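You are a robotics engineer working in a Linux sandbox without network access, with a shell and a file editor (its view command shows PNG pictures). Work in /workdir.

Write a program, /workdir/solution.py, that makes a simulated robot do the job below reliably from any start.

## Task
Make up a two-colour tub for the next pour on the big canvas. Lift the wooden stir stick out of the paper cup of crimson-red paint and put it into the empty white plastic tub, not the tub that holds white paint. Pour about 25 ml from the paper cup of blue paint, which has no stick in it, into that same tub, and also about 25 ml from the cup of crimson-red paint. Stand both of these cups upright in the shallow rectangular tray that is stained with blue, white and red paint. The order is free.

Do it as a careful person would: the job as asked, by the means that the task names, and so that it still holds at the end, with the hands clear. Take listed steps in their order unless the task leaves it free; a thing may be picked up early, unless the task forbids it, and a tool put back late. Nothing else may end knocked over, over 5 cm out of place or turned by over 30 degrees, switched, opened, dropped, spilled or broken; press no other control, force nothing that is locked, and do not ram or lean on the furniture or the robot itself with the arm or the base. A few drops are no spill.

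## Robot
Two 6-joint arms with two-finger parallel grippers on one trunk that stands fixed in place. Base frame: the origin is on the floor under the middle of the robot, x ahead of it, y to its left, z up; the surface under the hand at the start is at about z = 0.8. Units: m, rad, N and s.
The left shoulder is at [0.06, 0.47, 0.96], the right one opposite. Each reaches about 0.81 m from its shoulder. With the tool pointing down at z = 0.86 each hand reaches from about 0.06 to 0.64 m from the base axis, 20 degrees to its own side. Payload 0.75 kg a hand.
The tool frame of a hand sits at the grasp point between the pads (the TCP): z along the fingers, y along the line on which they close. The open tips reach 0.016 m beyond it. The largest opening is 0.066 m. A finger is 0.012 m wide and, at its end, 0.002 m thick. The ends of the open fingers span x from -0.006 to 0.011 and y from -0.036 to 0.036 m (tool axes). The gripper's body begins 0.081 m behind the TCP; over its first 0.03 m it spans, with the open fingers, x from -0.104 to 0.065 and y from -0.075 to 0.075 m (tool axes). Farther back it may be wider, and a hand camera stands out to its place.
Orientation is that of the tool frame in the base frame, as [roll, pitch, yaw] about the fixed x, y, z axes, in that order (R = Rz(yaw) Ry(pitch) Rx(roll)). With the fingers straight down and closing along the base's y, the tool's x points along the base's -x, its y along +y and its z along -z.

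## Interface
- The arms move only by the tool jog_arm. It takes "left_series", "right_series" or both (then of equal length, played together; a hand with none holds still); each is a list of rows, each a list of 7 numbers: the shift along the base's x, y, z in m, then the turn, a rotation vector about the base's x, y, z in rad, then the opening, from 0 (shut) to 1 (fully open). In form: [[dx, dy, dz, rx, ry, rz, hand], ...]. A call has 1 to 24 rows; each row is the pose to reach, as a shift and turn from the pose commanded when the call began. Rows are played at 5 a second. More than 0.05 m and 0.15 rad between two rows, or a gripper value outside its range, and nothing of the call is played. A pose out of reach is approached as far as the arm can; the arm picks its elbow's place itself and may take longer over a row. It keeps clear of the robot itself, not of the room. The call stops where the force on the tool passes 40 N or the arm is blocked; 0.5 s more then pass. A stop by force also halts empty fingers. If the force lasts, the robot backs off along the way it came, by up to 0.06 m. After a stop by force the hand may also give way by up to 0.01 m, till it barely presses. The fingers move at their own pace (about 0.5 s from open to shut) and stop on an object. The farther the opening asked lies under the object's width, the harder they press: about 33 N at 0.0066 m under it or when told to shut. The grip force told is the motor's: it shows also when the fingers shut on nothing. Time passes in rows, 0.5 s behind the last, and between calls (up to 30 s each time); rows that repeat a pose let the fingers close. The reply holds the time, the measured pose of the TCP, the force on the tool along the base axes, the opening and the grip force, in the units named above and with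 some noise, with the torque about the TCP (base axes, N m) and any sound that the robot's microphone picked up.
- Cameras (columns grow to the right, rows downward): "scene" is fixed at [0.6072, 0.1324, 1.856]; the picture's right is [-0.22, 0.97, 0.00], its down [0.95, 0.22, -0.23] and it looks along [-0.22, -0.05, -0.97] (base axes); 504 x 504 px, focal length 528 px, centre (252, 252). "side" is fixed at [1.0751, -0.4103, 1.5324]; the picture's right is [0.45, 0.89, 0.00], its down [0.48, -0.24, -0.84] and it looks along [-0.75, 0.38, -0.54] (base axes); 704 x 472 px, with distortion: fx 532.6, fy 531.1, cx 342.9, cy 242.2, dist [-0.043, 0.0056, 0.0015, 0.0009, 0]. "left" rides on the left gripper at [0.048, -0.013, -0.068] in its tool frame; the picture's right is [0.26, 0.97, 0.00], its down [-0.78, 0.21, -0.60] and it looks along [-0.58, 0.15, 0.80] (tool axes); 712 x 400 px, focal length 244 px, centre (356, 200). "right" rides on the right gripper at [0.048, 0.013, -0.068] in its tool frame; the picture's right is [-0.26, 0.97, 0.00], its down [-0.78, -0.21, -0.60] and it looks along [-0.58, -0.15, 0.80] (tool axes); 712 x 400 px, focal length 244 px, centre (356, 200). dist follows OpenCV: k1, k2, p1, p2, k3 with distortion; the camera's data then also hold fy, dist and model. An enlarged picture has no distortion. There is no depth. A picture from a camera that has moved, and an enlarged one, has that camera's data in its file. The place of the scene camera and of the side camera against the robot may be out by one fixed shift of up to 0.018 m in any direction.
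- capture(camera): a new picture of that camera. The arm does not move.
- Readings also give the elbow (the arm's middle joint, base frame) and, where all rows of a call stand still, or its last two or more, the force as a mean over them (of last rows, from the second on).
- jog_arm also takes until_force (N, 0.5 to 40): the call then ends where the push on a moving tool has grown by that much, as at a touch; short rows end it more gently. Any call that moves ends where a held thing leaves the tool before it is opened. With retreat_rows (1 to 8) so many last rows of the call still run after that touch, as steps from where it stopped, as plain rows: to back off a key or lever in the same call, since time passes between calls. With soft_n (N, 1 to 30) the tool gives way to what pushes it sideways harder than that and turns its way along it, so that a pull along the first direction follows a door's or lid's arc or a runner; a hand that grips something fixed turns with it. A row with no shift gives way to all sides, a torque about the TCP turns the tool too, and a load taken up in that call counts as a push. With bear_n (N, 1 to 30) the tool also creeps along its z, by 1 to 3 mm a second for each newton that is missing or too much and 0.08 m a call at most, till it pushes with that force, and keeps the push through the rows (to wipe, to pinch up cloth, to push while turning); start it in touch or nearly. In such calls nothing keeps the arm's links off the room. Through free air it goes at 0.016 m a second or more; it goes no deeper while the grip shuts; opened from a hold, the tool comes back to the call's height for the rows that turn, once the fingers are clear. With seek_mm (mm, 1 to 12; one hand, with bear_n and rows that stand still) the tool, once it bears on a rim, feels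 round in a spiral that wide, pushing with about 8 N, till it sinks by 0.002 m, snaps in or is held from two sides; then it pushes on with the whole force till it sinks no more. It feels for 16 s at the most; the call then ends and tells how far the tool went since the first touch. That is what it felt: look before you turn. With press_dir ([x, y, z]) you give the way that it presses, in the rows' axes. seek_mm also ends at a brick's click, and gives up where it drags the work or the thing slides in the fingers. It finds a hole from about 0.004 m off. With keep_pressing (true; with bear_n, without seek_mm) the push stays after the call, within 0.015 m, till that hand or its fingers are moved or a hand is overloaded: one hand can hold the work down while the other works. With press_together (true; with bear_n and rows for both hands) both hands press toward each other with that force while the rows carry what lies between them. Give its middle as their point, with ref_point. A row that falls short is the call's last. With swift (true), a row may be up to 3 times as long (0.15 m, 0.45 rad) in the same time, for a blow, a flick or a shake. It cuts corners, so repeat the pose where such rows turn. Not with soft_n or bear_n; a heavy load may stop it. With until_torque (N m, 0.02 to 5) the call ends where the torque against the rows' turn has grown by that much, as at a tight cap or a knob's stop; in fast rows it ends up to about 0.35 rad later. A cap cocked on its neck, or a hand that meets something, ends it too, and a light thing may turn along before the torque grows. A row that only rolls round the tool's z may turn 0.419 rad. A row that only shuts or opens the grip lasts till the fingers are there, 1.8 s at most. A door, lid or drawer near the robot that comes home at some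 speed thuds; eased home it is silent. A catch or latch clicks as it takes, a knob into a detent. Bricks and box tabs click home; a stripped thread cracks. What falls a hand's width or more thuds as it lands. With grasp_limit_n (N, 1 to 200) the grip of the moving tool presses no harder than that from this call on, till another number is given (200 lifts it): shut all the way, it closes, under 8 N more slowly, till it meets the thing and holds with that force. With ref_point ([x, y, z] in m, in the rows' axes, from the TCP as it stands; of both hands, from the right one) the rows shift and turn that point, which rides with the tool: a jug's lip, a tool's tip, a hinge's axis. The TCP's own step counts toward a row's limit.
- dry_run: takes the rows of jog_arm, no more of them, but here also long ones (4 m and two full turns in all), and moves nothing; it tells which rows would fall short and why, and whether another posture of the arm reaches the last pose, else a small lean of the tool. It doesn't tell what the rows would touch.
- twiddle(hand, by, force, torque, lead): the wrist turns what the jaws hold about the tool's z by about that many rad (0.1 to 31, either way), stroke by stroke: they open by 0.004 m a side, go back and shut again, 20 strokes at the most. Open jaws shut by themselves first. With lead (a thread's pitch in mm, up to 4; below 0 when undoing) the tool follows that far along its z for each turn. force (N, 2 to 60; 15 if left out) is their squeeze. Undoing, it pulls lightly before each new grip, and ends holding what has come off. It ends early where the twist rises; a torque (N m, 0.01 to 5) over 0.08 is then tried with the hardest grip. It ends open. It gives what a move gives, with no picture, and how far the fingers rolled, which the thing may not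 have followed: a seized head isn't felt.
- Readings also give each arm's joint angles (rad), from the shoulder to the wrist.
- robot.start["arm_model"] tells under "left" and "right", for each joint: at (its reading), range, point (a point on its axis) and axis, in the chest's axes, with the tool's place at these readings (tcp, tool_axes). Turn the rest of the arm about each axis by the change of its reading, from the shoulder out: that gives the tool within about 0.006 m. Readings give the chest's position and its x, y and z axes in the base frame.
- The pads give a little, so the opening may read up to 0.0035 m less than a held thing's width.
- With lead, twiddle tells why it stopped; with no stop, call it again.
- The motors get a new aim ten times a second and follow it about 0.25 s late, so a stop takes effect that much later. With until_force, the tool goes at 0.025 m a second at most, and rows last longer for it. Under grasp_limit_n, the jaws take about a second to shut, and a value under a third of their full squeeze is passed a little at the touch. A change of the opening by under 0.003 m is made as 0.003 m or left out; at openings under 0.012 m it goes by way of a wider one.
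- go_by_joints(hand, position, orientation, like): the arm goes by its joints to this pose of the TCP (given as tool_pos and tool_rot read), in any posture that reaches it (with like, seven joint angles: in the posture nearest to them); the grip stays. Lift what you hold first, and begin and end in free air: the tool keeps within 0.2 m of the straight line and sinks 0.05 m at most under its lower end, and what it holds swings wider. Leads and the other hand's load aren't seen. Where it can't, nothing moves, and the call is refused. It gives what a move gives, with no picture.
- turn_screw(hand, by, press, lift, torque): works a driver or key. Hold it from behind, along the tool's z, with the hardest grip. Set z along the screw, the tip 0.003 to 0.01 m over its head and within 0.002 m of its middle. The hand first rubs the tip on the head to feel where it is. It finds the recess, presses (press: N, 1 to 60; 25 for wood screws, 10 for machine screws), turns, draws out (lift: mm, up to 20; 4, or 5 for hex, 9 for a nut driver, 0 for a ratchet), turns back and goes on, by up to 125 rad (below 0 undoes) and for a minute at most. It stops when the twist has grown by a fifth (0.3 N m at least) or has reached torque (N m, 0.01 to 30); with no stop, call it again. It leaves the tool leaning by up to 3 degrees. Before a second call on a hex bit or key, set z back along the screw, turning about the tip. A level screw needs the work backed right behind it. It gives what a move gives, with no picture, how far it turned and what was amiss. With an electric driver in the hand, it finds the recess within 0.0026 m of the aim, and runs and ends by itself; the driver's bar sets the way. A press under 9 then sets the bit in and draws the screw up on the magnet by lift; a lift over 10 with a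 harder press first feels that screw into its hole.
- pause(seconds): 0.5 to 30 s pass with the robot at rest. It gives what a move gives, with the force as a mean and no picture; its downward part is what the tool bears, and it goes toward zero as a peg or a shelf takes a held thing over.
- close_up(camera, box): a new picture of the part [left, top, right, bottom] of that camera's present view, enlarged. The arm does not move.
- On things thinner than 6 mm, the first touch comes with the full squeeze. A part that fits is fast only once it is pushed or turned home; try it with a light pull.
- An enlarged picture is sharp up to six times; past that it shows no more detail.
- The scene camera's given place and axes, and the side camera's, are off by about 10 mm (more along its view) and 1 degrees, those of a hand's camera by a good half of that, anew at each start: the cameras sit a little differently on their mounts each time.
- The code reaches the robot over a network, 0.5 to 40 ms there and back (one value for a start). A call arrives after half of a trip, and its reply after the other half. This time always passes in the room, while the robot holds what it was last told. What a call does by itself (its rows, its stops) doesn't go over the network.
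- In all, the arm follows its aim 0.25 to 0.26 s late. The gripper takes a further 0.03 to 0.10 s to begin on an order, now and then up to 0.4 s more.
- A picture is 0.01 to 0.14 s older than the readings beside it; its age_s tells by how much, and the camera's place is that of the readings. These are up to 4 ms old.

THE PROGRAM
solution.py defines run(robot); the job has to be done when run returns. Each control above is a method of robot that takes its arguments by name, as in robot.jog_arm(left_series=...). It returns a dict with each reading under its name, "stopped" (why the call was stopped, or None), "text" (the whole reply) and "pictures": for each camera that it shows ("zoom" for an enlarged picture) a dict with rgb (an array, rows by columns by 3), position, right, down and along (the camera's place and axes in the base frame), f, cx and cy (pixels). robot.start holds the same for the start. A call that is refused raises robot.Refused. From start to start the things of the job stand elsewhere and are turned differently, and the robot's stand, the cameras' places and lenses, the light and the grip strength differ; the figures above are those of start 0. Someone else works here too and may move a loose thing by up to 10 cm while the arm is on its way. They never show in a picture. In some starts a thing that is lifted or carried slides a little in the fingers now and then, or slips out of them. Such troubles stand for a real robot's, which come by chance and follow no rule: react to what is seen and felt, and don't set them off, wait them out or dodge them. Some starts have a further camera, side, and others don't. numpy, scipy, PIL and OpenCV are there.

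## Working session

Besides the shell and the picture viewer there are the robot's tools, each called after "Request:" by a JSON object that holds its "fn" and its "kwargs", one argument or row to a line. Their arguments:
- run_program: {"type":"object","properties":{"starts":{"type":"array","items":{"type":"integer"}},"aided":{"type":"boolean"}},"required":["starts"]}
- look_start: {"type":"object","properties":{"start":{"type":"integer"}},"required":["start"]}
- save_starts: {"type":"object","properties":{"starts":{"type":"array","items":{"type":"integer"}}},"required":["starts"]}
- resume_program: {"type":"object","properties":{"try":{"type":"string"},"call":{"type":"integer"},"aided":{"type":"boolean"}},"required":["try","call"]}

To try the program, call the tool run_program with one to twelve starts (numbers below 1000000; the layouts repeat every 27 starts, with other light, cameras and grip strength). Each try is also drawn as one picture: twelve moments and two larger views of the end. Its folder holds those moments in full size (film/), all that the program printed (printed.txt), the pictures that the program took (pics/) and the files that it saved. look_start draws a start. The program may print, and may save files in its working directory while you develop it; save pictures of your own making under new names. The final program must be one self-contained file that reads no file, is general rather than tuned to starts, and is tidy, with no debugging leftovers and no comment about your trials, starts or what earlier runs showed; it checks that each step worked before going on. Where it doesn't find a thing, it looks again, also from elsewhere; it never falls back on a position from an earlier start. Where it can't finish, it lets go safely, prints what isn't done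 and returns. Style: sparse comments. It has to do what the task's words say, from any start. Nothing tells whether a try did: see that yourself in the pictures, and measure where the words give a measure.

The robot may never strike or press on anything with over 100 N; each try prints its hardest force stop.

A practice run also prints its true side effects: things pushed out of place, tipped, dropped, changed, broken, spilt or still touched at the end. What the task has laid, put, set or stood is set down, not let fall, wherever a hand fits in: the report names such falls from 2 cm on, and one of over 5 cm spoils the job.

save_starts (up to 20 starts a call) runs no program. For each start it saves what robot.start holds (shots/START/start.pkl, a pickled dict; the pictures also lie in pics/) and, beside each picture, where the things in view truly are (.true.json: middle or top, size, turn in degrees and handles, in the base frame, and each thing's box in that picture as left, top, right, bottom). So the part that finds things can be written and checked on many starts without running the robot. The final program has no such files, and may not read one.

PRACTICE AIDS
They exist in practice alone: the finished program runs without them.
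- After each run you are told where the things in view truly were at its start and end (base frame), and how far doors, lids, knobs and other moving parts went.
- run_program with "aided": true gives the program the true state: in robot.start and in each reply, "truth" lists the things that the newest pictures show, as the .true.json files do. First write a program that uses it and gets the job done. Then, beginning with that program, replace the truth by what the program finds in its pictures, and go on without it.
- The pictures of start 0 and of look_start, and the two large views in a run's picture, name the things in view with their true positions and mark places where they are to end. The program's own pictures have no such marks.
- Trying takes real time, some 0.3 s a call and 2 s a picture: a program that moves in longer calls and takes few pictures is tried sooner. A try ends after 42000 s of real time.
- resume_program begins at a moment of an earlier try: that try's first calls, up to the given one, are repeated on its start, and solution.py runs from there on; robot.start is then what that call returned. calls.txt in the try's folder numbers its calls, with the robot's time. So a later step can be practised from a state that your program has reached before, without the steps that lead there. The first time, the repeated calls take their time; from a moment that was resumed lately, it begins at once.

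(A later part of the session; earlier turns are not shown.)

```bash
cd /workdir && cat dev/p5_find.py
```

```text
# ---------------------------------------------------------------- finding things

DISC = np.vstack([circle(n) * r for n, r in ((4, 0.2), (8, 0.5), (12, 0.75))])


def bead_score(view, vessel, rims_of, guess, blur=0.8):
    """Scores rims by both edges of their bead, which is brighter than the wall inside it."""
    light, content = np.sqrt(view.smooth(blur).mean(2)), view.colour(vessel.content, blur)
    rim = rims_of(guess[None])[0]
    shown = view.at(view.clear, rim[None])[0] > 0.9
    half = np.array([view.scale(point) for point in rim[shown]])[:, None] * vessel.bead / 2

    def score(guesses):
        pixels = view.project(rims_of(guesses))
        out, pixels = normals(pixels)[:, shown], pixels[:, shown]
        outer, inner = (lookup(light, pixels + out * (edge + blur)) - lookup(light, pixels + out * (edge - blur))
                        for edge in (half, -half))
        bare = 1 - 0.5 * lookup(content, pixels - out * (half + 3))
        return ((np.sqrt(np.abs(outer) + 0.002) + np.sqrt(np.maximum(inner, 0) + 0.002)) * bare).mean(1)

    return score


def find_rim(view, vessel, near, span):
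    """The middle of a standing vessel's rim within span of near, and how sure that is (0 to 1)."""
    scale = view.scale(near)
    blur = max(1.0, 0.0012 * scale)
    edges, content = view.edges(blur, 0.012), view.colour(vessel.content)
    ring = circle(40)[::-1] * (vessel.radius - vessel.bead / 2)
    distance = norm(near - view.pose.p)
    cell, depth = blur / scale * 1.2, 0.005 + view.doubt * distance
    # From aside the tub's floor does not show; no other tub can stand so near its place.
    known = vessel is TUB and np.max(span) < 0.04

    def middles(guesses):
        flat = near + guesses * [1, 1, 0]
        return (flat + (flat - view.pose.p) * guesses[:, 2:] / distance)[:, None]

    def likeness(guesses):
        middle = middles(guesses)
        pixels = view.project(middle + ring)
        shown = np.maximum(lookup(view.clear, pixels).mean(1), 0.6)
        disc = view.project(middle + DISC * vessel.radius)
        inside = lookup(content, disc).mean(1) / np.maximum(lookup(view.clear, disc).mean(1), 0.5)
        white = 1 - lookup(content, pixels).mean(1) / shown
        return (traced(edges, pixels).mean(1) / shown * ramp(inside + known, -0.01, 0.15) * ramp(white, 0.4, 0.75)
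                - 0.06 * (guesses[:, 2] / depth) ** 2)

    count = np.prod(np.broadcast_to(span, 2) * 2 / cell) * max(1, depth * vessel.radius / distance / cell)
    guess, sure = search(likeness, np.zeros(3), [*np.broadcast_to(span, 2), depth], int(min(count, 90000)) + 2000)
    if sure > 0.3:
        fine = circle(120)[::-1] * (vessel.radius - vessel.bead / 2)
        score = bead_score(view, vessel, lambda guesses: middles(guesses) + fine, guess)
        guess, _ = search(lambda guesses: score(guesses) - 0.01 * (guesses[:, 2] / depth) ** 2,
                          guess, [2 * cell, 2 * cell, depth], 1500)
    return middles(guess[None])[0, 0], sure


def tub_is_at(view, rim):
    """Whether the tub's dark floor, ringed by its white wall, shows under this rim."""
    floor = at_height(rim, TABLE + 0.005)
    shade, clear = view.colour("shade"), view.clear - view.colour("wood")
    inside = np.vstack([circle(n) * r for n, r in ((8, 0.012), (16, 0.024), (32, 0.036))])
    wall = circle(48) * 0.049 + UP * 0.01

    def score(guesses):
        middles = floor + np.pad(guesses, ((0, 0), (0, 1)))[:, None]
        dark = [view.at(shade, middles + points).mean(1) / np.maximum(view.at(clear, middles + points).mean(1), 0.2)
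                for points in (inside, wall)]
        return dark[0] - dark[1] - (guesses ** 2).sum(1) / 0.15 ** 2

    shift, sure = search(score, np.zeros(2), [0.05, 0.05], 1500, 4)
    DBG.log("floor", shift, round(sure, 2))  #D
    return sure > 0.25 and norm(shift) < 0.028


def find_held(view, cup, hold, roll):
    """The hold that the picture shows; the view is in the tool frame and hold is the expected one.

    The pads fix the cup's roll against them, so once known it need not be sought again.
    """
    expected = hold.inv()

    def changes(guesses):
        R = Rotation.from_rotvec(guesses[:, 3:] @ np.eye(3)[:2]).as_matrix()
        return guesses[:, :3] + hold.p - R @ hold.p, R

    def rims_of(guesses, count=120):
        p, R = changes(guesses)
        return expected.apply(p[:, None] + circle(count)[::-1] * (cup.radius - cup.bead / 2) @ R.transpose(0, 2, 1))

    def strain(guesses):
        return ((guesses / [0.03, 0.004, 0.03, 0.15, 1.2]) ** 2).sum(1)

    blur = view.scale(expected.p) * 0.0009
    edges, paint = view.edges(blur, 0.012), view.colour(cup.content)

    def likeness(guesses):
        pixels = view.project(rims_of(guesses, 60))
        shown = np.maximum(lookup(view.clear, pixels).mean(1), 0.45)
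        painted = lookup(paint, pixels - normals(pixels) * blur).mean(1) / shown
        return (traced(edges, pixels).mean(1) / shown - 1.5 * np.maximum(painted - 0.12, 0)
                - 0.2 * strain(guesses) - 0.12 * np.tanh(20 * strain(guesses * [1, 0, 1, 0, 1])))

    guess, sure = search(likeness, np.zeros(5), [0.016, 0.004, 0.016, roll, 0.5], 16000, 12)
    for blur, span in ((1.5, 1.0), (0.8, 0.4)):
        score = bead_score(view, cup, rims_of, guess, blur)
        guess, _ = search(lambda g: score(g) - 0.03 * strain(g), guess,
                          np.array([0.003, 0.002, 0.005, roll / 3, 0.12]) * span, 2000, 14)
    p, R = changes(guess[None])
    return (expected @ Pose(p[0], R[0])).inv(), sure


def stick_score(view, frames_of, ended=True):
    """Scores stick poses by wood inside their clean half and none round it."""
    along = np.array([0.004, 0.008, 0.015, 0.025, 0.035, 0.045, 0.055, 0.07])
    wood = view.colour("wood")

    def score(guesses):
        tops, R = frames_of(guesses)

        def pixels(points):
            return view.project(tops[:, None] + points @ R.transpose(0, 2, 1))

        inside = pixels(lattice((-0.004, 0, 0.004), [0], along))
        ends = pixels(lattice([0], [0], (-0.002, -0.004, -0.006)))
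        beside = []
        for side in (-1, 1):
            edge, middle = (pixels(lattice([side * x], [0], along[1:])) for x in (STICK_WIDTH / 2, 0))
            out = normals(edge)
            out *= np.sign((out * (edge - middle)).sum(-1, keepdims=True) + side * 1e-6)
            beside.append(edge + out * (1 + 0.001 * view.scale(tops[0])))
        shown = np.maximum(lookup(view.clear, inside).mean(1), 0.6)
        return (lookup(wood, inside).mean(1) / shown - 0.4 * ended * lookup(wood, ends).mean(1)
                - 0.6 * lookup(wood, np.hstack(beside)).mean(1))

    return score


def find_leaning(view, vessel, rim):
    """The pose of the stick that leans in a vessel (origin at its clean end), or None."""
    def frames_of(guesses):
        toward, tilt, ahead, aside = guesses.T
        c, s, tilt = np.cos(toward), np.sin(toward), tilt + vessel.lean
        ahead = ahead - vessel.floor + STICK_LENGTH * np.cos(tilt)
        rise = 0.005 - vessel.height + STICK_LENGTH * np.sin(tilt)
        return rim + np.stack([c * ahead - s * aside, s * ahead + c * aside, rise], 1), stick_axes(toward, tilt)

    score = stick_score(view, frames_of)
    guess, sure = search(lambda g: score(g) - ((g[:, 1:] / [0.5, 0.03, 0.03]) ** 2).sum(1),
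                         np.zeros(4), [3.3, 0.15, 0.006, 0.01], 8000, 10)
    tops, R = frames_of(guess[None])
    DBG.log("leaning", vessel.name, tops[0], np.degrees(guess[0]).round(), round(sure, 2))  #D
    return Pose(tops[0], R[0]) if sure > 0.6 else None


def stick_in_hand(view, hold):
    """Whether the stick shows between the fingers; the view is in the tool frame."""
    stick = hold.inv()

    def frames_of(guesses):
        R = Rotation.from_rotvec(guesses[:, :3]).as_matrix() @ stick.R
        return R[..., 2] * 0.025 + guesses[:, 3:], R

    _, sure = search(stick_score(view, frames_of, False), np.zeros(6), [0.08, 0.4, 0.08, 0.008, 0.003, 0.005], 3000)
    DBG.log("in hand", round(sure, 2))  #D
    return sure > 0.5


def rectangle(size, count, part=0.9):
    """The four sides of a level rectangle."""
    corners = np.array([[1, 1, 0], [-1, 1, 0], [-1, -1, 0], [1, -1, 0]]) * [size[0] / 2, size[1] / 2, 0]
    along = np.linspace(1 - part, 1 + part, count)[:, None] / 2
    return np.array([a + (b - a) * along for a, b in zip(corners, np.roll(corners, -1, 0))])


def laid(points, near, guesses):
    """The points turned about z by each guess's last number and shifted from near by the rest."""
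    x, y, z = points.reshape(-1, 3).T
    c, s = np.cos(guesses[:, 3:]), np.sin(guesses[:, 3:])
    return np.stack([c * x - s * y, s * x + c * y, z + 0 * c], -1) + (near + guesses[:, :3])[:, None]


def sides_traced(view, edges, sides, near, guesses):
    """How well edges run along the visible part of each side, and how much of it is visible."""
    pixels = view.project(laid(sides, near, guesses)).reshape(len(guesses), 4, -1, 2)
    found = [traced(edges, pixels[:, k]).mean(1) for k in range(4)]
    shown = [lookup(view.clear, pixels[:, k]).mean(1) for k in range(4)]
    return np.array(found), np.array(shown)


def find_tray(view, near, span):
    """The middle of the tray's rim, the heading of its long side, and how sure that is."""
    stain, scale = view.colour("stain"), view.scale(near)
    floor = lattice(np.linspace(-0.08, 0.08, 7), np.linspace(-0.05, 0.05, 5), [TRAY_FLOOR - TRAY.height])
    around = rectangle(np.add(TRAY_SIZE, 0.03), 6) - UP * TRAY.height / 2
    rim = rectangle(np.subtract(TRAY_SIZE, 0.002), 12)

    def share(points, guesses):
        pixels = view.project(laid(points, near, guesses))
        return lookup(stain, pixels).mean(1) / np.maximum(lookup(view.clear, pixels).mean(1), 0.4)

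    def scorer(blur):
        edges = view.edges(blur, 0.06)

        def score(guesses):
            found, shown = sides_traced(view, edges, rim, near, guesses)
            return (found.mean(0) / np.maximum(shown.mean(0), 0.6) * ramp(share(floor, guesses), 0, 0.25)
                    * ramp(share(around, guesses), 0.35, 0.05))
        return score

    span = np.broadcast_to(span, 2)
    guess, _ = search(scorer(0.004 * scale), np.zeros(4), [*span, 0.002, math.pi / 2],
                      int(np.prod(span) * 8e5) + 4000, 10)
    guess, sure = search(scorer(max(1.0, 0.0015 * scale)), guess, [0.015, 0.015, 0.015, 0.12], 4000, 10)
    return near + guess[:3], guess[3], sure


def find(view, thing, near, span):
    """The pose of a standing thing's rim within span of near, or None."""
    if thing is TRAY:
        # A wrong fit may borrow two of the tray's sides, so the best fit far around has to be the near one.
        middle, yaw, sure = find_tray(view, near, np.maximum(span, 0.13))
        found = sure > 0.5 and np.all(np.abs(middle - near)[:2] < np.add(span, 0.005))
    else:
        (middle, sure), yaw = find_rim(view, thing, near, span), 0.0
        found = sure > 0.65
    DBG.log("find", thing.name, middle, round(sure, 2), found)  #D
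    return Pose(middle, rz(yaw)) if found else None


def find_canvas(view, beside):
    """The big canvas, which is whiter or gaudier than the table and covers none of the points beside it."""
    near = np.array([0.85, -0.1, TABLE + CANVAS_HEIGHT])
    rows, columns = np.nonzero(view.colour("violet") > 0.5)
    painted = view.onto(np.stack([columns, rows], 1), near[2])[::len(rows) // 150 + 1] if len(rows) else near[None]
    rgb = view.smooth(0.8)
    showy = np.log(rgb.max(2) + 0.1) + 3 * (rgb.max(2) - rgb.min(2))

    def covers(guesses, points, margin):
        d, c, s = points - near - guesses[:, None, :3], np.cos(guesses[:, 3:]), np.sin(guesses[:, 3:])
        return ((np.abs(d[..., 0] * c + d[..., 1] * s) < CANVAS_SIZE[0] / 2 + margin)
                & (np.abs(d[..., 1] * c - d[..., 0] * s) < CANVAS_SIZE[1] / 2 + margin))

    def scorer(gap):
        inner, outer = (rectangle(np.add(CANVAS_SIZE, 2 * margin), 40, 0.97) for margin in (-gap, gap))

        def score(guesses):
            a, b = (view.project(laid(sides, near, guesses)) for sides in (inner, outer))
            shown = lookup(view.clear, a) * lookup(view.clear, b) > 0.99
            steps = (ramp(lookup(showy, a) - lookup(showy, b), 0.02, 0.08) - 0.3) * shown
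            covered = ramp(covers(guesses, painted, 0.01).mean(1), 0.3, 0.8)
            return 4 * steps.mean(1) + covered - 1 - covers(guesses, np.array(beside), 0.02).any(1)
        return score

    guess, _ = search(scorer(0.008), [0, 0, 0, math.pi / 2], [0.15, 0.25, 0.002, 0.15], 30000, 10)
    guess, _ = search(scorer(0.004), guess, [0.012, 0.012, 0.002, 0.03], 2000)
    return Solid(near + guess[:3], near[2], 0.0, (CANVAS_SIZE[0] / 2, CANVAS_SIZE[1] / 2), guess[3])


# ---------------------------------------------------------------- the paint in a cup

INNER_RIM, INNER_FOOT, INNER_DEPTH = 0.034, 0.0245, 0.074
INNER_TAPER = (INNER_RIM - INNER_FOOT) / INNER_DEPTH


def volume(up, level):
    """Millilitres in a cup under the plane up . x = level (cup frame)."""
    depth = (np.arange(300) + 0.5) / 300 * INNER_DEPTH
    radius = INNER_RIM - INNER_TAPER * depth
    cut = np.clip((level + up[2] * depth) / max(norm(up[:2]), 1e-6) / radius, -1, 1)
    area = radius ** 2 * (np.arccos(-cut) + cut * np.sqrt(1 - cut ** 2))
    return float(area.mean() * INNER_DEPTH * 1e6)


def brim_tilt(millilitres):
    """The tilt at which so much paint reaches the lip."""
    return brentq(lambda tilt: volume(rx(tilt)[:, 2], -INNER_RIM * math.sin(tilt))
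                  - np.clip(millilitres, 10, 180), 0.01, 1.5)


def pool_radius(depth):
    """The tub's inner radius so far under its rim."""
    return 0.0525 - 0.101 * depth


def pool_volume(depth):
    """Millilitres in the tub up to so far under its rim."""
    return math.pi / 0.303 * (pool_radius(depth) ** 3 - pool_radius(TUB.height) ** 3) * 1e6


def find_pool(view, rim):
    """How far under the tub's rim its paint or floor lies, by the outline's size; None if it is not there."""
    scale, ring = view.scale(rim - UP * TUB.height), circle(180)[::-1]

    def middles(guesses):
        flat = rim + guesses * [1, 1, 0] - UP * (TUB.height - 0.008)
        return flat + (view.pose.p - flat) * guesses[:, 2:] / (view.pose.p[2] - flat[:, 2:])

    def scorer(blur):
        light = np.sqrt(view.smooth(blur)[..., 1])

        def score(guesses):
            middle = middles(guesses)
            pixels = view.project(middle[:, None] + ring * pool_radius(rim[2] - middle[:, 2:, None]))
            out = normals(pixels) * blur
            return np.tanh((lookup(light, pixels + out) - lookup(light, pixels - out)) / 0.15).mean(1)
        return score

    def misfit(middle, edge):
        radii = np.linalg.norm((view.onto(edge, middle[2]) - middle)[:, :2], axis=1)
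        return (radii - pool_radius(rim[2] - middle[2])) / 0.0001

    guess, _ = search(scorer(0.002 * scale), np.zeros(3), [0.02, 0.02, 0.02], 5000)
    guess, _ = search(scorer(0.0007 * scale), guess, [0.004, 0.004, 0.014], 4000)
    middle, light = middles(guess[None])[0], view.smooth(0.0003 * scale)[..., 1]
    for band in (0.0015, 0.0015):
        radii = pool_radius(rim[2] - middle[2]) + np.linspace(-band, band, 61)
        profiles = view.at(light, middle + ring * radii[:, None, None])
        edge = view.project(middle + ring * radii[2:-2][(profiles[4:] - profiles[:-4]).argmax(0), None])
        middle = least_squares(misfit, middle, loss="cauchy", x_scale=0.001, args=(edge,)).x
    offset, sure = middle - rim, np.mean(np.abs(misfit(middle, edge)) < 3)
    DBG.log("pool", offset * 1000, sure)  #D
    return -offset[2] if sure > 0.45 and norm(offset[:2]) < 0.014 and -0.116 < offset[2] < -0.07 else None


def find_paint(view, cup, up):
    """The paint's plane in a tilted cup, from its edge on the lip's side; the view is in the cup's frame."""
    turns = heading(-up) - np.linspace(-1.2, 1.2, 81)
    ring = np.stack([np.cos(turns), np.sin(turns), 0 * turns], 1)
    rgb = view.smooth(view.f[0] / 400)
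    pale = np.log(rgb[..., 1 if cup is RED else 0] / (rgb.max(2) + 0.02) + 0.25)
    paint = view.colour(cup.content)

    def planes(guesses):
        ups = Rotation.from_rotvec(guesses[:, 1:] * UP).apply(up)
        return ups, guesses[:, 0] * (up[2] - INNER_TAPER * norm(up[:2])) - INNER_RIM * norm(up[:2])

    def score(guesses):
        ups, levels = planes(guesses)
        side = ups @ ring.T
        z = (levels[:, None] - INNER_RIM * side) / np.maximum(ups[:, 2:] + INNER_TAPER * side, 0.05)
        pixels = view.project(ring * (INNER_RIM + INNER_TAPER * z)[..., None] + z[..., None] * UP)
        out = normals(pixels) * view.f[0] / 250
        step = np.clip(lookup(pale, pixels + out) - lookup(pale, pixels - out), -0.2, 0.8)
        usable = (z < -0.001) * lookup(view.clear, pixels) * lookup(paint, pixels - 2 * out)
        weight = np.cos(turns - turns[40]) ** 2
        return (step * usable) @ weight / weight.sum() - 0.1 * guesses[:, 1] ** 2

    guess, sure = search(score, [-0.022, 0.0], [0.022, 0.25], 3000, 8)
    ups, levels = planes(guess[None])
    return ups[0], float(levels[0]), sure
```

```bash
cd /workdir && cat dev/p3_plan.py dev/p6_room.py
```

```text
# ---------------------------------------------------------------- planning

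HOVER = TABLE + 0.215
PINCH_OPENING = 0.45
FINGERTIP = np.array([0.0025, 0, 0.016])
TAPER = math.atan2(CUP_RIM - CUP_FOOT, CUP_HEIGHT)


def lattice(xs, ys, zs):
    return np.array([(x, y, z) for x in xs for y in ys for z in zs])


CUP_POINTS = np.vstack([circle(12) * CUP_RIM, circle(12) * (CUP_RIM + CUP_FOOT) / 2 - UP * CUP_HEIGHT / 2,
                        circle(12) * CUP_FOOT - UP * CUP_HEIGHT])
STICK_POINTS = lattice((-STICK_WIDTH / 2, STICK_WIDTH / 2), [0], np.linspace(0, STICK_LENGTH, 8))
BODY_POINTS = np.vstack([
    lattice((-0.022, 0.025), np.linspace(-0.075, 0.075, 7), (-0.078, -0.11)),
    lattice((-0.106, -0.083, -0.06), (-0.022, 0.022), (-0.095, -0.135)),
    lattice((0.04, 0.065), (-0.025, 0.025), (-0.065, -0.09)),
    lattice((-0.035, 0.035), (-0.035, 0.035), (-0.14, -0.17, -0.2, -0.23))])


def hand_points(opening):
    sections = ((0.016, -0.006, 0.011, 0.003), (-0.005, -0.011, 0.015, 0.012),
                (-0.03, -0.018, 0.021, 0.024), (-0.055, -0.024, 0.026, 0.033))
    fingers = [(x, s * (opening * 0.033 + y), z) for z, x0, x1, thick in sections
               for x in (x0, x1) for y in (0, thick) for s in (-1, 1)]
    return np.vstack([BODY_POINTS, fingers])


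def laden_points(load, hold):
    return np.vstack([hand_points(0.1), hold.inv().apply(STICK_POINTS if load is STICK else CUP_POINTS)])


@dataclass
class Solid:
    """An upright cylinder, or with half-sizes a box, that stands on the table."""
    centre: np.ndarray
    top: float
    radius: float = 0.0
    half: tuple = (0.0, 0.0)
    yaw: float = 0.0

    def distance(self, points):
        d = np.abs((points[:, :2] - self.centre[:2]) @ rz(self.yaw)[:2, :2]) - self.half
        flat = np.linalg.norm(np.maximum(d, 0), axis=1) + np.minimum(d.max(1), 0) - self.radius
        over = points[:, 2] - self.top
        return np.hypot(np.maximum(flat, 0), np.maximum(over, 0)) + np.minimum(np.maximum(flat, over), 0)


def clearance(poses, points, solids):
    swept = np.vstack([pose.apply(points) for pose in poses])
    return min(float(solid.distance(swept).min()) for solid in solids)


def merit(arm, poses, points, solids):
    """Over 0 where all poses can be reached without touching anything; 1 where that is easy."""
    ease = 1.0
    for pose in poses:
        ease = min(ease, arm.ease(pose))
        if ease < 0:
            return -1.0
    return min(0.3 + 0.7 * ease, (clearance(poses, points, solids) - 0.006) / 0.025)


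def best(options):
    """The (score, choice) with the highest score."""
    return max(options, key=lambda option: option[0], default=(-1.0, None))


def bearing(arm, p):
    return heading(p - arm.shoulder)


def best_azimuth(arm, p, rate):
    """The way for the fingers to point at p; all keep the wrist's roll on one side of its stop."""
    options = []
    for turn in np.radians(np.arange(10, 131, 8)):
        azimuth = bearing(arm, p) - arm.side * turn
        options.append((rate(azimuth) - 0.05 * abs(turn - 0.5), azimuth))
    return best(options)


def raised(arm, pose, z):
    """The pose at height z, drawn toward the shoulder as far as the reach demands."""
    inward = unit(at_height(arm.shoulder - pose.back(arm.kin.hand).p, 0))
    for pull in np.arange(0, 0.2, 0.005):
        goal = Pose(at_height(pose.p, z) + inward * pull, pose.R)
        q = arm.solve(goal)
        if q is not None and q[2] - arm.kin.bend > 0.62:
            return goal
    return Pose(at_height(pose.p, z), pose.R)


def shown(view, points, solids):
    """The share of the points that the view shows, with none of the solids in front."""
    rays = points[:, None] + (view.pose.p - points)[:, None] * np.linspace(0.03, 0.6, 12)[:, None]
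    free = np.all([solid.distance(rays.reshape(-1, 3)).reshape(len(points), -1) > 0 for solid in solids], axis=(0, 2))
    return float((view.at(view.clear, points[None])[0] * free).mean())


def plan_look(arm, R, points, solids, asides=(0.3, 0.5, 0.7), higher=0.0):
    """A pose, turned from R about the vertical, whose camera sees the points to one side of the fingers."""
    window, target = arm.window(), points.mean(0)
    options = []
    for turn, aside, z in lattice(np.radians(np.arange(-60, 61, 15)), asides, higher + np.array([0.01, 0.05, 0.09])):
        turned = rz(turn) @ R
        ray, camera = turned @ [-0.15, aside * arm.side, 1], turned @ arm.mount.p
        p = target - ray * (target[2] - HOVER - z - camera[2]) / ray[2] - camera
        pose = raised(arm, Pose(p, turned), HOVER + z)
        q = arm.solve(pose)
        if arm.kin.ease(q) > 0.15 and (arm.load is None or abs(q[5] - arm.q[5]) < 2.5):
            window.pose = pose @ arm.mount
            options.append((shown(window, points, solids) - 0.06 * abs(turn) - 0.5 * z - 0.05 * abs(aside), pose))
    return best(options)


def plan_overlook(arm, turn, outlines):
    """A high pose, the fingers turned so far inward, whose camera shows most outlines whole and near."""
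    window, options = arm.window(), []
    for p in lattice(np.arange(0.22, 0.56, 0.03), arm.side * np.arange(0, 0.45, 0.04), HOVER + np.array([0.06, 0.14])):
        pose = Pose(p, tool_frame(bearing(arm, p) - arm.side * turn, 0.95, math.pi))
        if arm.ease(pose) > 0.3:
            window.pose = pose @ arm.mount
            worth = sum(window.at(window.clear, outline[None]).mean() ** 6
                        * ramp(norm(outline.mean(0) - window.pose.p), 0.6, 0.36) for outline in outlines)
            options.append((worth - p[2], pose))
    return best(options)[1]


def sweep(arm, a, b, step=0.02):
    """Poses from a to b round the shoulder, turning about the vertical so that a cup stays upright."""
    origin = at_height(arm.shoulder, 0)
    polar = []
    for pose in (a, b):
        wrist = pose.back(arm.kin.hand).p - origin
        polar.append(np.array([heading(wrist), norm(wrist[:2]), wrist[2],
                               wrap(heading(pose.R[:, 2]) - heading(wrist))]))
    change = polar[1] - polar[0]
    yaw = change[0] + change[3]
    rest = rotvec((rz(yaw) @ a.R).T @ b.R)
    poses = []
    for s in eased(max(norm(b.p - a.p) / step, abs(yaw) / (4 * step), norm(rest) / (4 * step))):
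        azimuth, radius, z, _ = polar[0] + change * s
        R = rz(yaw * s) @ a.R @ rot(rest * s)
        poses.append(Pose(origin + rz(azimuth) @ [radius, 0, z] + R[:, 2] * arm.kin.hand, R))
    return poses


def route(arm, goal, solids):
    """Poses that take the load up as far as the things in the way demand, across, and down to goal."""
    start, points = arm.pose, laden_points(arm.load, arm.hold)
    for z in np.arange(min(start.p[2], goal.p[2]), TABLE + 0.36, 0.015):
        a, b = (raised(arm, pose, z) if pose.p[2] < z - 0.004 else pose for pose in (start, goal))
        across = sweep(arm, a, b)
        if clearance(across, points, solids) > min(0.025, clearance([goal], points, solids) - 0.003):
            return ([] if a is start else straight(start, a, 0.012)) + across + (
                [] if b is goal else straight(b, goal, 0.012))
    raise Trouble(f"there is no free way for the {arm.load.name}")


def pinch_hold(arm, pitch):
    """The tool in the cup's frame (origin amid the rim, x the way the fingers point).

    The finger reaches only so deep that it spans a short chord of the curved wall, amid the wall's
    nearest part; across a long chord the squeeze would twist the cup out of true.
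    """
    c, s, slope = math.cos(pitch), math.sin(pitch), math.tan(pitch - 0.23)
    depth = min(0.031, (0.035 - 0.012 * s) * slope - 0.006 * c)
    ahead = (depth + 0.006 * c) / slope / 2
    R = tool_frame(0, pitch, math.pi)
    tcp = np.array([ahead - 0.005, 0, -depth]) - R @ FINGERTIP
    return Pose(np.array([0, -arm.side * 0.0325, 0]), rx(arm.side * TAPER)) @ Pose(tcp, R)


def pinch_depth(hold):
    return -hold.apply(FINGERTIP)[2]


def plan_stand(arm, hold, rim, solids):
    """The azimuth for taking up or setting down a cup whose rim's middle is at rim."""
    hand, laden = hand_points(PINCH_OPENING), laden_points(RED, hold)

    def rate(azimuth):
        low = Pose(rim, rz(azimuth)) @ hold
        lifted = low.shifted(UP * 0.04)
        score = merit(arm, [low, lifted, low.back(0.045)], hand, solids)
        if score > 0:
            score = min(score, 0.5 + merit(arm, straight(lifted, raised(arm, low, HOVER), 0.06), laden, solids))
        return score

    return best_azimuth(arm, rim, rate)


def plan_pinch(arm, rim, solids, pitches):
    """The hold and the grasp for a standing cup, at the first of the pitches that the arm manages well."""
    options = []
    for pitch in pitches:
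        hold = pinch_hold(arm, math.radians(pitch))
        score, azimuth = plan_stand(arm, hold, rim, solids)
        options.append((score, (hold, azimuth)))
        if score > 0.38:
            break
    return best(options)


def plan_place(arm, hold, places, solids):
    """Of the (worth, place) pairs, the first where a cup so held can be set down, and the azimuth for it."""
    for worth, place in places:
        score, azimuth = plan_stand(arm, hold, place, solids)
        if score > 0.3:
            return min(worth, score), (place, azimuth)
    return -1.0, None


def plan_stance(arm, places, solids):
    """The held cup's pose at one of the places: upright, or at the edge of reach leaning as it does in the hand."""
    twist, foot = rotvec(arm.meant_hold.R @ arm.hold.R.T), -UP * CUP_HEIGHT
    for share in (0, 0.5, 1):
        R = rot(share * twist)
        lean = Pose(foot - R @ foot + UP * CUP_FOOT * share * norm(twist), R)
        _, choice = plan_place(arm, lean @ arm.hold, places, solids)
        if choice:
            DBG.log("stand", choice[0], _, share)  #D
            return Pose(choice[0], rz(choice[1])) @ lean
    raise Trouble(f"there is no room to set the {arm.load.name} down")


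def plan_return(arm):
    """The tool's pose for setting the load back; a cup that has slid comes as upright as the arm can bring it."""
    if arm.load is STICK:
        return arm.origin
    foot = (arm.origin @ arm.first_hold.inv()).apply(-UP * CUP_HEIGHT)
    lean = rotvec(align((arm.origin @ arm.hold.inv()).R[:, 2], UP))
    for share in (1, 0.7, 0.4, 0):
        R = rot(share * lean) @ arm.origin.R
        base = arm.hold.inv().apply(circle(12) * CUP_FOOT - UP * CUP_HEIGHT) @ R.T
        pose = Pose(foot - at_height(base.mean(0), base[:, 2].min()), R)
        if all(arm.solve(pose.shifted(UP * lift)) is not None for lift in (0, 0.03)):
            break
    return pose


def pour_pose(arm, aim, azimuth, tilt):
    """The tool's pose with the cup tilted and its lip over a point in the tub's mouth, as low as is safe."""
    R = rz(azimuth) @ rx(-arm.side * tilt)
    lip = np.array([0, arm.side * CUP_RIM, 0])
    drop = -((CUP_POINTS - lip) @ R.T)[:, 2].min()
    return Pose(aim + UP * (0.028 + drop) - R @ lip, R) @ arm.hold


def plan_gauge(arm):
    """The tool over the tub (origin amid its rim), leaning just so far that the camera sees the floor past the cup."""
    window, camera = arm.window(), arm.hold.apply(arm.mount.p)
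    floor = circle(36) * 0.053 - UP * (TUB.height - 0.008)
    options = []
    for turn in np.radians([30, 45, 60, 75, 90]):
        toward = rz(-arm.side * turn)[:, 0]
        for lean in np.arange(0, 0.25, 0.03):
            R = rot(lean * np.cross(UP, toward))
            cup = at_height(-0.043 * toward - R @ camera, 0.028 - (CUP_POINTS @ R.T)[:, 2].min())
            pose = Pose(cup, R) @ arm.hold
            window.pose = pose @ arm.mount
            seen = window.at(window.clear, floor[None]).mean()
            options.append((seen - 0.3 * lean - 0.02 * abs(turn - 0.8), pose))
    return best(options)[1]


def plan_pour(arm, tub, aside, solids):
    gauging = plan_gauge(arm)

    def rate(azimuth):
        poses = [pour_pose(arm, tub + aside, azimuth, tilt) for tilt in np.radians([0, 20, 40, 60, 80])]
        return merit(arm, [*poses, Pose(tub, rz(azimuth)) @ gauging], hand_points(0.1), solids)

    return best_azimuth(arm, tub, rate)


def plan_stick_grasp(arm, stick, solids):
    """A hold on the faces of a leaning stick, near its clean end."""
    options = []
    for slant in np.radians([0, 15, -15, 30, -30, 45, -45]):
        for roll in (0, math.pi):
            hold = Pose(UP * 0.012, ry(slant) @ rz(roll))
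            grasp = stick @ hold
            poses = [grasp, grasp.back(0.04), grasp.shifted(UP * 0.05), raised(arm, grasp, HOVER + 0.03)]
            options.append((merit(arm, poses, hand_points(PINCH_OPENING), solids) - abs(slant), hold))
    return best(options)


def plan_stick_drop(arm, tub, solids):
    """The tool's pose with the stick on the tub's floor, steep enough for the fingers to clear the rim."""
    options = []
    for turn in np.radians(np.arange(-120, 121, 15)):
        toward, tilt = bearing(arm, tub) + math.pi + turn, math.radians(66)
        R = stick_axes(toward, tilt)
        foot = tub + UP * (0.007 - TUB.height) - rz(toward)[:, 0] * 0.02
        pose = Pose(foot - R[:, 2] * STICK_LENGTH, R) @ arm.hold
        score = merit(arm, [pose, pose.shifted(UP * 0.135), pose.back(0.05)], hand_points(0.3), solids)
        options.append((score - 0.2 * abs(turn), pose))
    return best(options)


def stick_axes(toward, tilt):
    """Axes of a stick whose clean end rises toward a heading: z to the painted end, y out of a face."""
    c, s = np.cos(toward), np.sin(toward)
    down = -np.stack([c * np.cos(tilt), s * np.cos(tilt), np.sin(tilt)], -1)
    across = np.stack([-s, c, 0 * c], -1)
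    return np.stack([across, np.cross(down, across), down], -1)


# ---------------------------------------------------------------- the table

STANDING = (TUB, RED, BLUE, TRAY)
WORK_AREA = np.array([0.53, 0.05, TABLE]), (0.28, 0.42)
CLUTTER = Solid(np.zeros(3), TABLE + 0.022, 2.0)


def looking_down(arm, place):
    return tool_frame(bearing(arm, place) - arm.side * 0.6, 1.1, math.pi)


class Room:
    """Where the things stand in the scene camera's reckoning, as last seen: for each the pose of its rim."""

    def __init__(self, robot):
        self.robot = robot
        self.at = {}
        self.stick_in, self.beside_stick = RED, np.zeros(3)
        self.overview = self.canvas = None

    def view(self, camera="scene", around=None):
        if around is None:
            reply = self.robot.capture(camera=camera)
        else:
            box = View(self.robot.start["pictures"][camera]).box(around)
            reply = self.robot.close_up(camera=camera, box=box)
        DBG.pic(DBG.tag + " " + camera, reply)  #D
        return View(next(iter(reply["pictures"].values())))

    def close_up(self, thing, size):
        return self.view(around=self.at[thing].p + lattice((-size, size), (-size, size), (-0.05, 0.05)))

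    def rim(self, thing, margin=0.0):
        if thing is TRAY:
            return self.at[thing].apply(rectangle(np.add(TRAY_SIZE, 2 * margin), 8).reshape(-1, 3))
        return self.at[thing].apply(circle(24) * (thing.radius + margin))

    def find(self, view, thing, near, span):
        if thing is TRAY:
            view = view.without(*(np.vstack([self.rim(other, 0.006), self.rim(other, -0.005) - UP * other.height])
                                  for other in self.at if other is not TRAY))
        pose = find(view, thing, at_height(near, TABLE + thing.height), span)
        if pose and thing in CUPS and TUB in self.at:
            tub = self.at[TUB].p
            if norm(view.onto(view.project(pose.p), tub[2]) - tub) < TUB.radius - 0.02:
                return None
        return pose

    def seek(self, view, thing, near, span):
        """Look for a thing, and note its place if it shows."""
        pose = self.find(view, thing, near, span)
        if pose:
            self.at[thing] = Pose(view.onto(view.project(pose.p), TABLE + thing.height), pose.R)
        return pose

    def see_stick(self, view, vessel, rim):
        """The pose of the stick if it leans in the vessel; notes where a stream would fall clear of it."""
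        stick = find_leaning(view, vessel, rim)
        if stick:
            aside = (stick.p - rim) @ stick.R[:, 0]
            self.stick_in, self.beside_stick = vessel, stick.R[:, 0] * (aside - math.copysign(0.02, aside))
        return stick

    def find_stick(self):
        """The pose of the stick, if it leans in the crimson cup or in the tub."""
        for vessel in sorted((RED, TUB), key=lambda vessel: vessel is not self.stick_in):
            view = self.close_up(vessel, 0.085)
            if self.seek(view, vessel, self.at[vessel].p, 0.015):
                stick = self.see_stick(view, vessel, self.at[vessel].p)
                if stick:
                    return stick
        return None

    def survey(self, arms=()):
        """Find everything: from above, and what is hidden there from the side or from these arms' hands."""
        self.overview = self.view()
        missing = [thing for thing in STANDING if thing not in (arm.load for arm in arms)
                   and not self.seek(self.overview, thing, *WORK_AREA)]
        if missing and "side" in self.robot.start["pictures"]:
            view = self.view("side")
            missing = [thing for thing in missing if not self.seek(view, thing, *WORK_AREA)]
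        for arm in arms if missing and not any(arm.load for arm in arms) else ():
            places = [self.at[thing].p for thing in missing if thing in self.at]
            for place in places + list(lattice((0.38, 0.52, 0.66), arm.side * np.array([0.26, 0.08]), [TABLE + 0.06])):
                pose = plan_look(arm, looking_down(arm, place), place + circle(12) * 0.06, [CLUTTER], (0,), 0.04)[1]
                if missing and pose:
                    arm.go(pose)
                    view = arm.view()
                    missing = [thing for thing in missing if not self.seek(view, thing, place, 0.14)]
            arm.park()
        if missing:
            raise Trouble("cannot find the " + " or the ".join(thing.name for thing in missing))
        if self.canvas is None:
            self.canvas = find_canvas(self.overview, [pose.p for pose in self.at.values()])
        DBG.survey(self)  #D

    def calibrate(self, arm):
        """Match what the hand sees with what the scene camera sees: the joints' offsets, that camera's shift."""
        seen = []
        for count, turn in enumerate((0.3, 0.7, 1.1, 0.1, 0.5, 0.9)):
            if count >= 3 and len(seen) >= 6:
                break
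            arm.go(plan_overlook(arm, turn, [self.rim(thing, 0.03) for thing in STANDING]))
            view = arm.view()
            view.doubt = 0.12
            for thing, known in self.at.items():
                span = 0.03 + 0.16 * norm(known.p - view.pose.p)
                found = shown(view, self.rim(thing), self.solids(thing)) > 0.8 and self.find(view, thing, known.p, span)
                if found:
                    seen.append((arm.q, arm.pose.inv().apply(found.p), known.p))
        if len(seen) < 2:
            raise Trouble("the hand camera does not show what the scene camera shows")
        freedom = [0.025, 0.008, 0.01, 0.04, 0.035, 0.05, 0.025, 0.025]

        def misfit(x):
            gaps = []
            for q, local, known in seen:
                gap = local - arm.kin.forward(q + x[:6]).inv().apply(known - [*x[6:], 0])
                ray = unit(local - arm.mount.p)
                gap = (gap - 0.6 * ray * (gap @ ray)) / 0.005
                gaps.append(gap / (1 + gap @ gap / 4) ** 0.25)
            return np.concatenate([*gaps, x / freedom])

        x = least_squares(misfit, np.zeros(8), x_scale=0.01).x
        DBG.log("calibrated", np.degrees(x[:6]).round(1), x[6:], (misfit(x)[:-8].reshape(-1, 3) * 5).round().astype(int).tolist())  #D
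        arm.offsets, arm.shift = x[:6], np.array([*x[6:], 0])

    def solids(self, *but):
        solids = [self.canvas]
        for thing in (RED, BLUE, TUB):
            if thing in but:
                continue
            radius, height = thing.radius, thing.height
            if thing is self.stick_in:
                radius = STICK_LENGTH * math.cos(thing.lean) - thing.floor
                height = STICK_LENGTH * math.sin(thing.lean) + 0.005
            solids.append(Solid(self.at[thing].p, TABLE + height, radius))
        return solids

    def in_tray(self, cup):
        inside = np.abs(self.at[TRAY].inv().apply(self.at[cup].p))[:2]
        return bool(np.all(inside < np.array(TRAY_SIZE) / 2 - CUP_FOOT + 0.002))

    def slots(self, arm, cup):
        """(worth, place) for a cup in the tray, the roomiest first; the first cup takes the end far from the arm."""
        tray, other = self.at[TRAY], BLUE if cup is RED else RED
        places = lattice(np.linspace(-0.06, 0.06, 21), np.linspace(-0.02, 0.02, 5), [0])
        places[:, 2] = TRAY_FLOOR + CUP_HEIGHT - TRAY.height - 0.001
        neighbour = tray.inv().apply(self.at[other].p) if self.in_tray(other) else np.sign(places) * [-0.052, 0, 0]
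        walls = np.array(TRAY_SIZE) / 2 - 0.004 - CUP_FOOT - np.abs(places[:, :2])
        gap = np.linalg.norm((places - neighbour)[:, :2], axis=1) - 2 * CUP_RIM
        spare = np.minimum(walls.min(1), gap)
        far = places[:, 0] * tray.inv().apply(arm.shoulder)[0] < 0
        worth = 0.4 + spare + 0.1 * walls[:, 1] + 0.012 * far
        return [(worth[i], tray.apply(places[i])) for i in np.argsort(-worth) if spare[i] > 0.003]

    def vacant(self, cup):
        """Places for the rim's middle where the cup would have bare table all round."""
        rgb = self.overview.smooth(0.8)
        relief = cv2.morphologyEx(np.log(rgb.mean(2) + 0.05), cv2.MORPH_GRADIENT, np.ones((3, 3), np.uint8))
        bare = ((rgb.max(2) < 1.25 * rgb.min(2)) & (rgb.min(2) > 0.4) & (relief < 0.2)).astype(np.float32)
        cv2.fillConvexPoly(bare, self.overview.outline(self.at[cup].p + CUP_POINTS * [1.25, 1.25, 1]), 1)
        places = lattice(np.arange(0.3, 0.7, 0.015), np.arange(-0.3, 0.45, 0.015), [TABLE])
        foot = np.vstack([circle(int(r * 1200) + 1) * r for r in np.arange(0, 0.045, 0.005)])
        free = self.overview.at(bare, places[:, None] + foot).mean(1) > 0.985
        for solid in self.solids(cup):
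            free &= solid.distance(places) > CUP_RIM + 0.025
        free &= (np.abs(self.at[TRAY].inv().apply(places)[:, :2]) > np.array(TRAY_SIZE) / 2 + 0.045).any(1)
        return places[free] + UP * CUP_HEIGHT
```

```bash
cd /workdir && awk '$1>=225 && $1<=432' runs/037_start273/log.txt | cut -c1-190; ls runs/037_start273; cat dev/dbg.py
```

```text
 233.3 FORCE [ 20. -22.   3.] pour blue cup [0.87 0.59 1.02 0.66 1.84 2.62]
 236.8 FORCE [ 16. -18.   2.] pour blue cup [0.87 0.59 1.02 0.65 1.83 2.62]
 248.2 hold pour blue cup w 0.002 sure 0.837 dp [-0.  -0.2  0.7] dr [ 0.  -0.6 -0. ] ([0.287, 0.038, 0.972], 1)
 248.2 trust 29.668 2.229 6.351
 255.8 pool [  1.626   0.252 -96.888] 0.906
 260.7 poured blue cup 20.114
 265.8 FORCE [-18.  19.  -7.] pour blue cup [0.85 0.63 0.97 0.69 1.87 2.63]
 268.4 hold pour blue cup w 0.002 sure 0.877 dp [ 0.2 -0.4  1.5] dr [ 0.1 -3.9  0. ] ([0.273, 0.032, 0.977], 49)
 268.4 paint [ 49.934  49.706 -83.782  63.479] 36.812 0.358
 268.4 after 18.275
 274.7 stand [0.514 0.119 0.881] 0.438 0
 278.0 FORCE [-15.  18. -11.] spot tray [ 0.85  0.46  1.07 -0.11  1.58  2.78]
 280.9 find tray [0.516 0.147 0.817] 0.71 True
 280.9 stand [0.517 0.107 0.881] 0.438 0
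 286.0 hold stand w 0.002 sure 0.956 dp [ 0.1 -0.5  3.1] dr [-0.2 -4.4 -0. ] ([0.525, 0.091, 0.882], 4)
 289.4 FORCE [-24.  22.  -4.] stand [ 0.73  0.82  0.85 -0.11  1.43  1.96]
 292.3 placed [0.519 0.106 0.884] ([0.526, 0.094, 0.844], 1)
 302.8 find empty tub [0.329 0.06  0.906] 0.77 True
 302.8 find crimson cup [0.691 0.249 0.851] 0.96 True
 302.8 find blue cup [0.517 0.113 0.858] 0.87 True
 302.8 find tray [0.515 0.147 0.82 ] 0.73 True
 302.8 survey empty tub [-0.012  0.01 ] crimson cup [-0.007  0.011] blue cup [-0.008  0.013] tray [-0.007  0.013]
 302.8 find empty tub [0.338 0.055 0.935] 0.85 True
 302.8 leaning empty tub [0.303 0.113 0.918] 120.0 1.0
 302.8 serve crimson cup -1.002
 302.8 relay left 0.973 61.051
 315.9 FORCE [-25.  10.  -6.] high [0.38 0.68 0.82 0.05 1.22 2.61]
 315.9 find crimson cup [0.687 0.237 0.884] 0.95 True
 321.3 FORCE [-28.  11.  -3.] near [0.39 0.79 0.93 0.08 0.95 2.57]
 321.3 find crimson cup [0.689 0.237 0.882] 0.95 True
 323.8 FORCE [-29.  13.  -0.] near [0.39 0.94 0.79 0.09 0.94 2.58]
 325.8 hold shut w 0.005 sure 0.917 dp [ 0.4  2.9 -2.9] dr [ 3.  -1.7  0. ] ([0.696, 0.224, 0.842], 7)
 325.8 trust 28.115 -3.257 3.457
 328.6 hold lifted w 0.005 sure 0.978 dp [-0.1  0.1  0.1] dr [-0.1 -1.7 -0. ] ([0.695, 0.223, 0.877], 7)
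 328.6 trust 28.258 -0.144 1.666
 328.6 stand [0.645 0.255 0.878] 0.577 0
 330.8 FORCE [ 29. -13.  -1.] stand [0.38 0.74 1.01 0.09 0.98 2.58]
 330.8 hold stand w 0.005 sure 0.979 dp [ 0.1 -0.1 -0.1] dr [-0.1  1.4 -0. ] ([0.655, 0.247, 0.879], 4)
 333.1 FORCE [ 28. -10.  -2.] stand [0.38 0.73 1.1  0.12 0.88 2.55]
 336.0 miss [ 1.9 -1.3  6.5] stand
 336.0 placed [0.647 0.254 0.884] ([0.655, 0.243, 0.841], 4)
 346.5 find empty tub [0.329 0.06  0.908] 0.77 True
 346.5 find crimson cup [0.646 0.268 0.853] 0.96 True
 346.5 find blue cup [0.516 0.114 0.855] 0.87 True
 346.5 find tray [0.515 0.147 0.821] 0.73 True
 346.5 survey empty tub [-0.012  0.01 ] crimson cup [-0.008  0.011] blue cup [-0.008  0.013] tray [-0.007  0.013]
 346.5 find empty tub [0.338 0.055 0.935] 0.85 True
 346.5 leaning empty tub [0.303 0.114 0.918] 119.0 1.0
 346.5 serve crimson cup 0.708
 356.7 FORCE [-25.  11.  -7.] high [0.36 0.64 0.84 0.07 1.4  2.33]
 356.7 find crimson cup [0.644 0.257 0.885] 0.95 True
 362.1 find crimson cup [0.645 0.257 0.882] 0.96 True
 365.6 FORCE [-26.  10.  -1.] near [0.37 0.82 0.99 0.09 1.04 2.29]
 368.4 FORCE [-23.   8.  -2.] near [0.37 0.82 0.98 0.09 1.03 2.29]
 369.3 FORCE [24. -9. -4.] near [0.38 0.82 0.98 0.09 1.04 2.3 ]
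 370.2 FORCE [ 29. -11.  -0.] near [0.37 0.81 1.   0.09 1.04 2.3 ]
 372.2 FORCE [ 27. -11.  -0.] near [0.37 0.81 1.   0.09 1.03 2.3 ]
 372.2 hold shut w 0.005 sure 0.971 dp [-0.8  1.4  2.8] dr [ 1.7 -0.9 -0. ] ([0.65, 0.247, 0.84], 2)
 372.2 trust 28.064 2.659 1.912
 375.1 hold lifted w 0.007 sure 0.309 dp [-6.3 -1.7 18.1] dr [-0.1 19.  -0. ] ([0.658, 0.249, 0.851], 4)
 375.1 TROUBLE cannot see how the crimson cup sits in the hand
 378.6 FORCE [-19.   8.  18.] lifted [0.36 0.8  0.94 0.11 1.1  2.3 ]
 379.7 FORCE [10. -8. 32.] lifted [0.38 0.8  0.95 0.13 1.04 2.28]
 380.6 REPLY ['stopped in row 2 (left hand): the force on the tool passed its limit at 40 N (the readings are from after the stop); the commanded pose is now the measured one']
 382.7 FORCE [-25.   5.  15.] lifted [0.38 0.81 0.92 0.12 1.11 2.29]
 383.8 REPLY ['stopped in row 2 (left hand): the force on the tool passed its limit at 40 N (the readings are from after the stop); the commanded pose is now the measured one']
 383.8 stand [0.63  0.27  0.878] 0.869 0
 385.5 FORCE [ 28. -10.  -0.] stand [0.37 0.72 1.   0.04 1.12 2.48]
 385.5 hold stand w 0.002 sure 0.509 dp [-3.4 -2.9 22.3] dr [-0.2 11.6 -0. ] ([0.638, 0.269, 0.86], 13)
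 385.5 hold stand w 0.002 sure 0.931 dp [-1.  -0.5  0.5] dr [-0.   1.6  0. ] ([0.637, 0.269, 0.86], 13)
 390.4 FORCE [23. -8. -2.] stand [0.34 0.58 1.33 0.26 0.78 2.31]
 393.3 placed [0.632 0.27  0.879] ([0.637, 0.26, 0.839], 1)
 403.2 find empty tub [0.329 0.06  0.906] 0.77 True
 403.2 find crimson cup [0.632 0.281 0.857] 0.96 True
 403.2 find blue cup [0.517 0.113 0.859] 0.87 True
 403.2 find tray [0.515 0.147 0.819] 0.72 True
 403.2 survey empty tub [-0.012  0.01 ] crimson cup [-0.007  0.012] blue cup [-0.008  0.013] tray [-0.007  0.013]
 403.2 find empty tub [0.338 0.055 0.935] 0.85 True
 403.2 leaning empty tub [0.303 0.113 0.918] 119.0 1.0
 403.2 serve crimson cup 0.968
 413.1 FORCE [-22.   8.  -7.] high [0.35 0.54 1.   0.06 1.32 2.31]
 413.1 find crimson cup [0.631 0.271 0.884] 0.95 True
 417.5 FORCE [-24.   7.  -4.] near [0.35 0.64 1.17 0.09 1.03 2.29]
 418.4 find crimson cup [0.631 0.271 0.881] 0.97 True
 421.9 FORCE [-23.   9.  -0.] near [0.36 0.74 1.13 0.1  0.97 2.28]
 423.9 hold shut w 0.004 sure 0.823 dp [-2.1  1.5  0.3] dr [ 6.7 -1.2 -0. ] ([0.641, 0.256, 0.843], 9)
 423.9 trust 30.691 0.032 6.835
 426.7 hold lifted w 0.004 sure 0.842 dp [ 0.   0.2 -0.3] dr [-0.1 -0.6 -0. ] ([0.641, 0.255, 0.885], 10)
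 426.7 trust 31.076 -0.385 0.583
 426.7 pour 0.609 [-0.017 -0.009 -0.   ] [ 0.007 -0.018  0.   ]
 431.9 hold spot empty tub w 0.003 sure 0.899 dp [-1.3 -0.7  3. ] dr [-0.1 -8.3  0. ] ([0.502, 0.123, 1.039], 7)
 431.9 find empty tub [0.336 0.064 0.914] 0.85 True
calls.txt
data.pkl
film
film.png
log.txt
pics
printed.txt
solution.py

import pickle
class DBG:
    pics=[]; truth={}; t=0; held=None; tag=''; extras=False
    NAMES={'crimson cup':'magenta paint cup','blue cup':'blue paint cup','empty tub':'used mixing tub','tray':'drip tray'}
    @classmethod
    def note(c,reply):
        c.t=reply.get('t',c.t)
        for t in reply.get('truth',[]) or []:
            o=c.truth.get(t['name'])
            if o and t['name']!=c.held and 'upturned' not in t['name'] and np.linalg.norm(np.array(o['centre'])-t['centre'])>0.008: c.log('MOVED',t['name'],o['centre'],o['yaw'],'->',t['centre'],t['yaw'],t.get('tilt'),c.tag)
            c.truth[t['name']]=t
    @classmethod
    def reply(c,arm,reply):
        c.note(reply)
        extra=[l for l in reply['text'].split('\n') if not l.startswith(('left_','right_','chest','t:','left joints','right joints','stops so far'))]
        F=reply.get(arm.hand+'_contact_force')
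        if F is not None and norm(F)>24: c.log('FORCE',np.round(F),c.tag,arm.q.round(2))
        if extra and hasattr(arm,'aim'): c.log('REPLY',extra)
    @classmethod
    def miss(c,arm,goal):
        d=(arm.pose.p-goal.p)*1000
        if norm(d)>4: c.log('miss',d.round(1),c.tag)
    @classmethod
    def log(c,*a):
        np.set_printoptions(suppress=True,linewidth=220,precision=3)
        with open('log.txt','a') as f: print('%6.1f'%c.t,*[round(x,3) if isinstance(x,float) else x for x in a],file=f)
    @classmethod
    def survey(c,room):
        c.log('survey',*['%s %s'%(k.name,(v.p[:2]-(c.truth[c.NAMES[k.name]]['centre'][:2] if c.NAMES[k.name] in c.truth else 0)).round(3)) for k,v in room.at.items()])
    @classmethod
    def true(c,arm):
        t=c.truth.get(c.NAMES[arm.load.name]); return (t['centre'],t.get('tilt')) if t else ''
    @classmethod
    def hold(c,arm,hold,sure):
        c.log('hold',c.tag,'w',arm.width,'sure',sure,'dp',((hold.p-arm.hold.p)*1000).round(1),'dr',np.degrees(rotvec(arm.hold.R@hold.R.T)).round(1),c.true(arm))
        if c.pics: c.pics[-1]['hold']=(hold.p,hold.R)
    @classmethod
    def placed(c,arm): c.log('placed',(arm.pose@arm.hold.inv()).p,c.true(arm))
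    @classmethod
    def drain(c,p,tilt):
        c.log('drain',np.degrees([tilt,math.acos(p.up()[2]),heading(p.up())]),c.true(p.arm))
        if c.extras: t=c.tag; c.tag='early'; p.arm.view(); c.tag=t
    @classmethod
    def drained(c,p):
        if c.extras: t=c.tag; c.tag='drained'; p.arm.cup_view(); c.tag=t
    @classmethod
    def dosed(c,p):
        if c.extras and p.steepest and p.tilt==0:
            try: c.log('after',p.job.doses[p.arm.load].in_cup-p.measure())
            except Trouble as t: c.log('after failed',t)
    @classmethod
    def pic(c,tag,reply,arm=None,**more):
        c.note(reply)
        name,p=next(iter(reply['pictures'].items())); p=dict(p)
        p['rgb']=cv2.imencode('.png',p['rgb'])[1].tobytes()
        d=dict(tag=tag,zoom=name=='zoom',pic=p,t=c.t,truth=dict(c.truth),**more)
        if arm: d.update(hand=arm.hand,p=arm.pose.p,R=arm.pose.R,q=arm.q,width=arm.width,twist=np.zeros(3),shift=arm.shift,offsets=arm.offsets,load=arm.load and arm.load.name,hold0=arm.hold and (arm.hold.p,arm.hold.R),mnt=(arm.mount.p,arm.mount.R))
        c.pics.append(d)
    @classmethod
    def save(c,robot):
        pickle.dump(dict(pics=c.pics,start=dict(robot.start)),open('data.pkl','wb'))
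```

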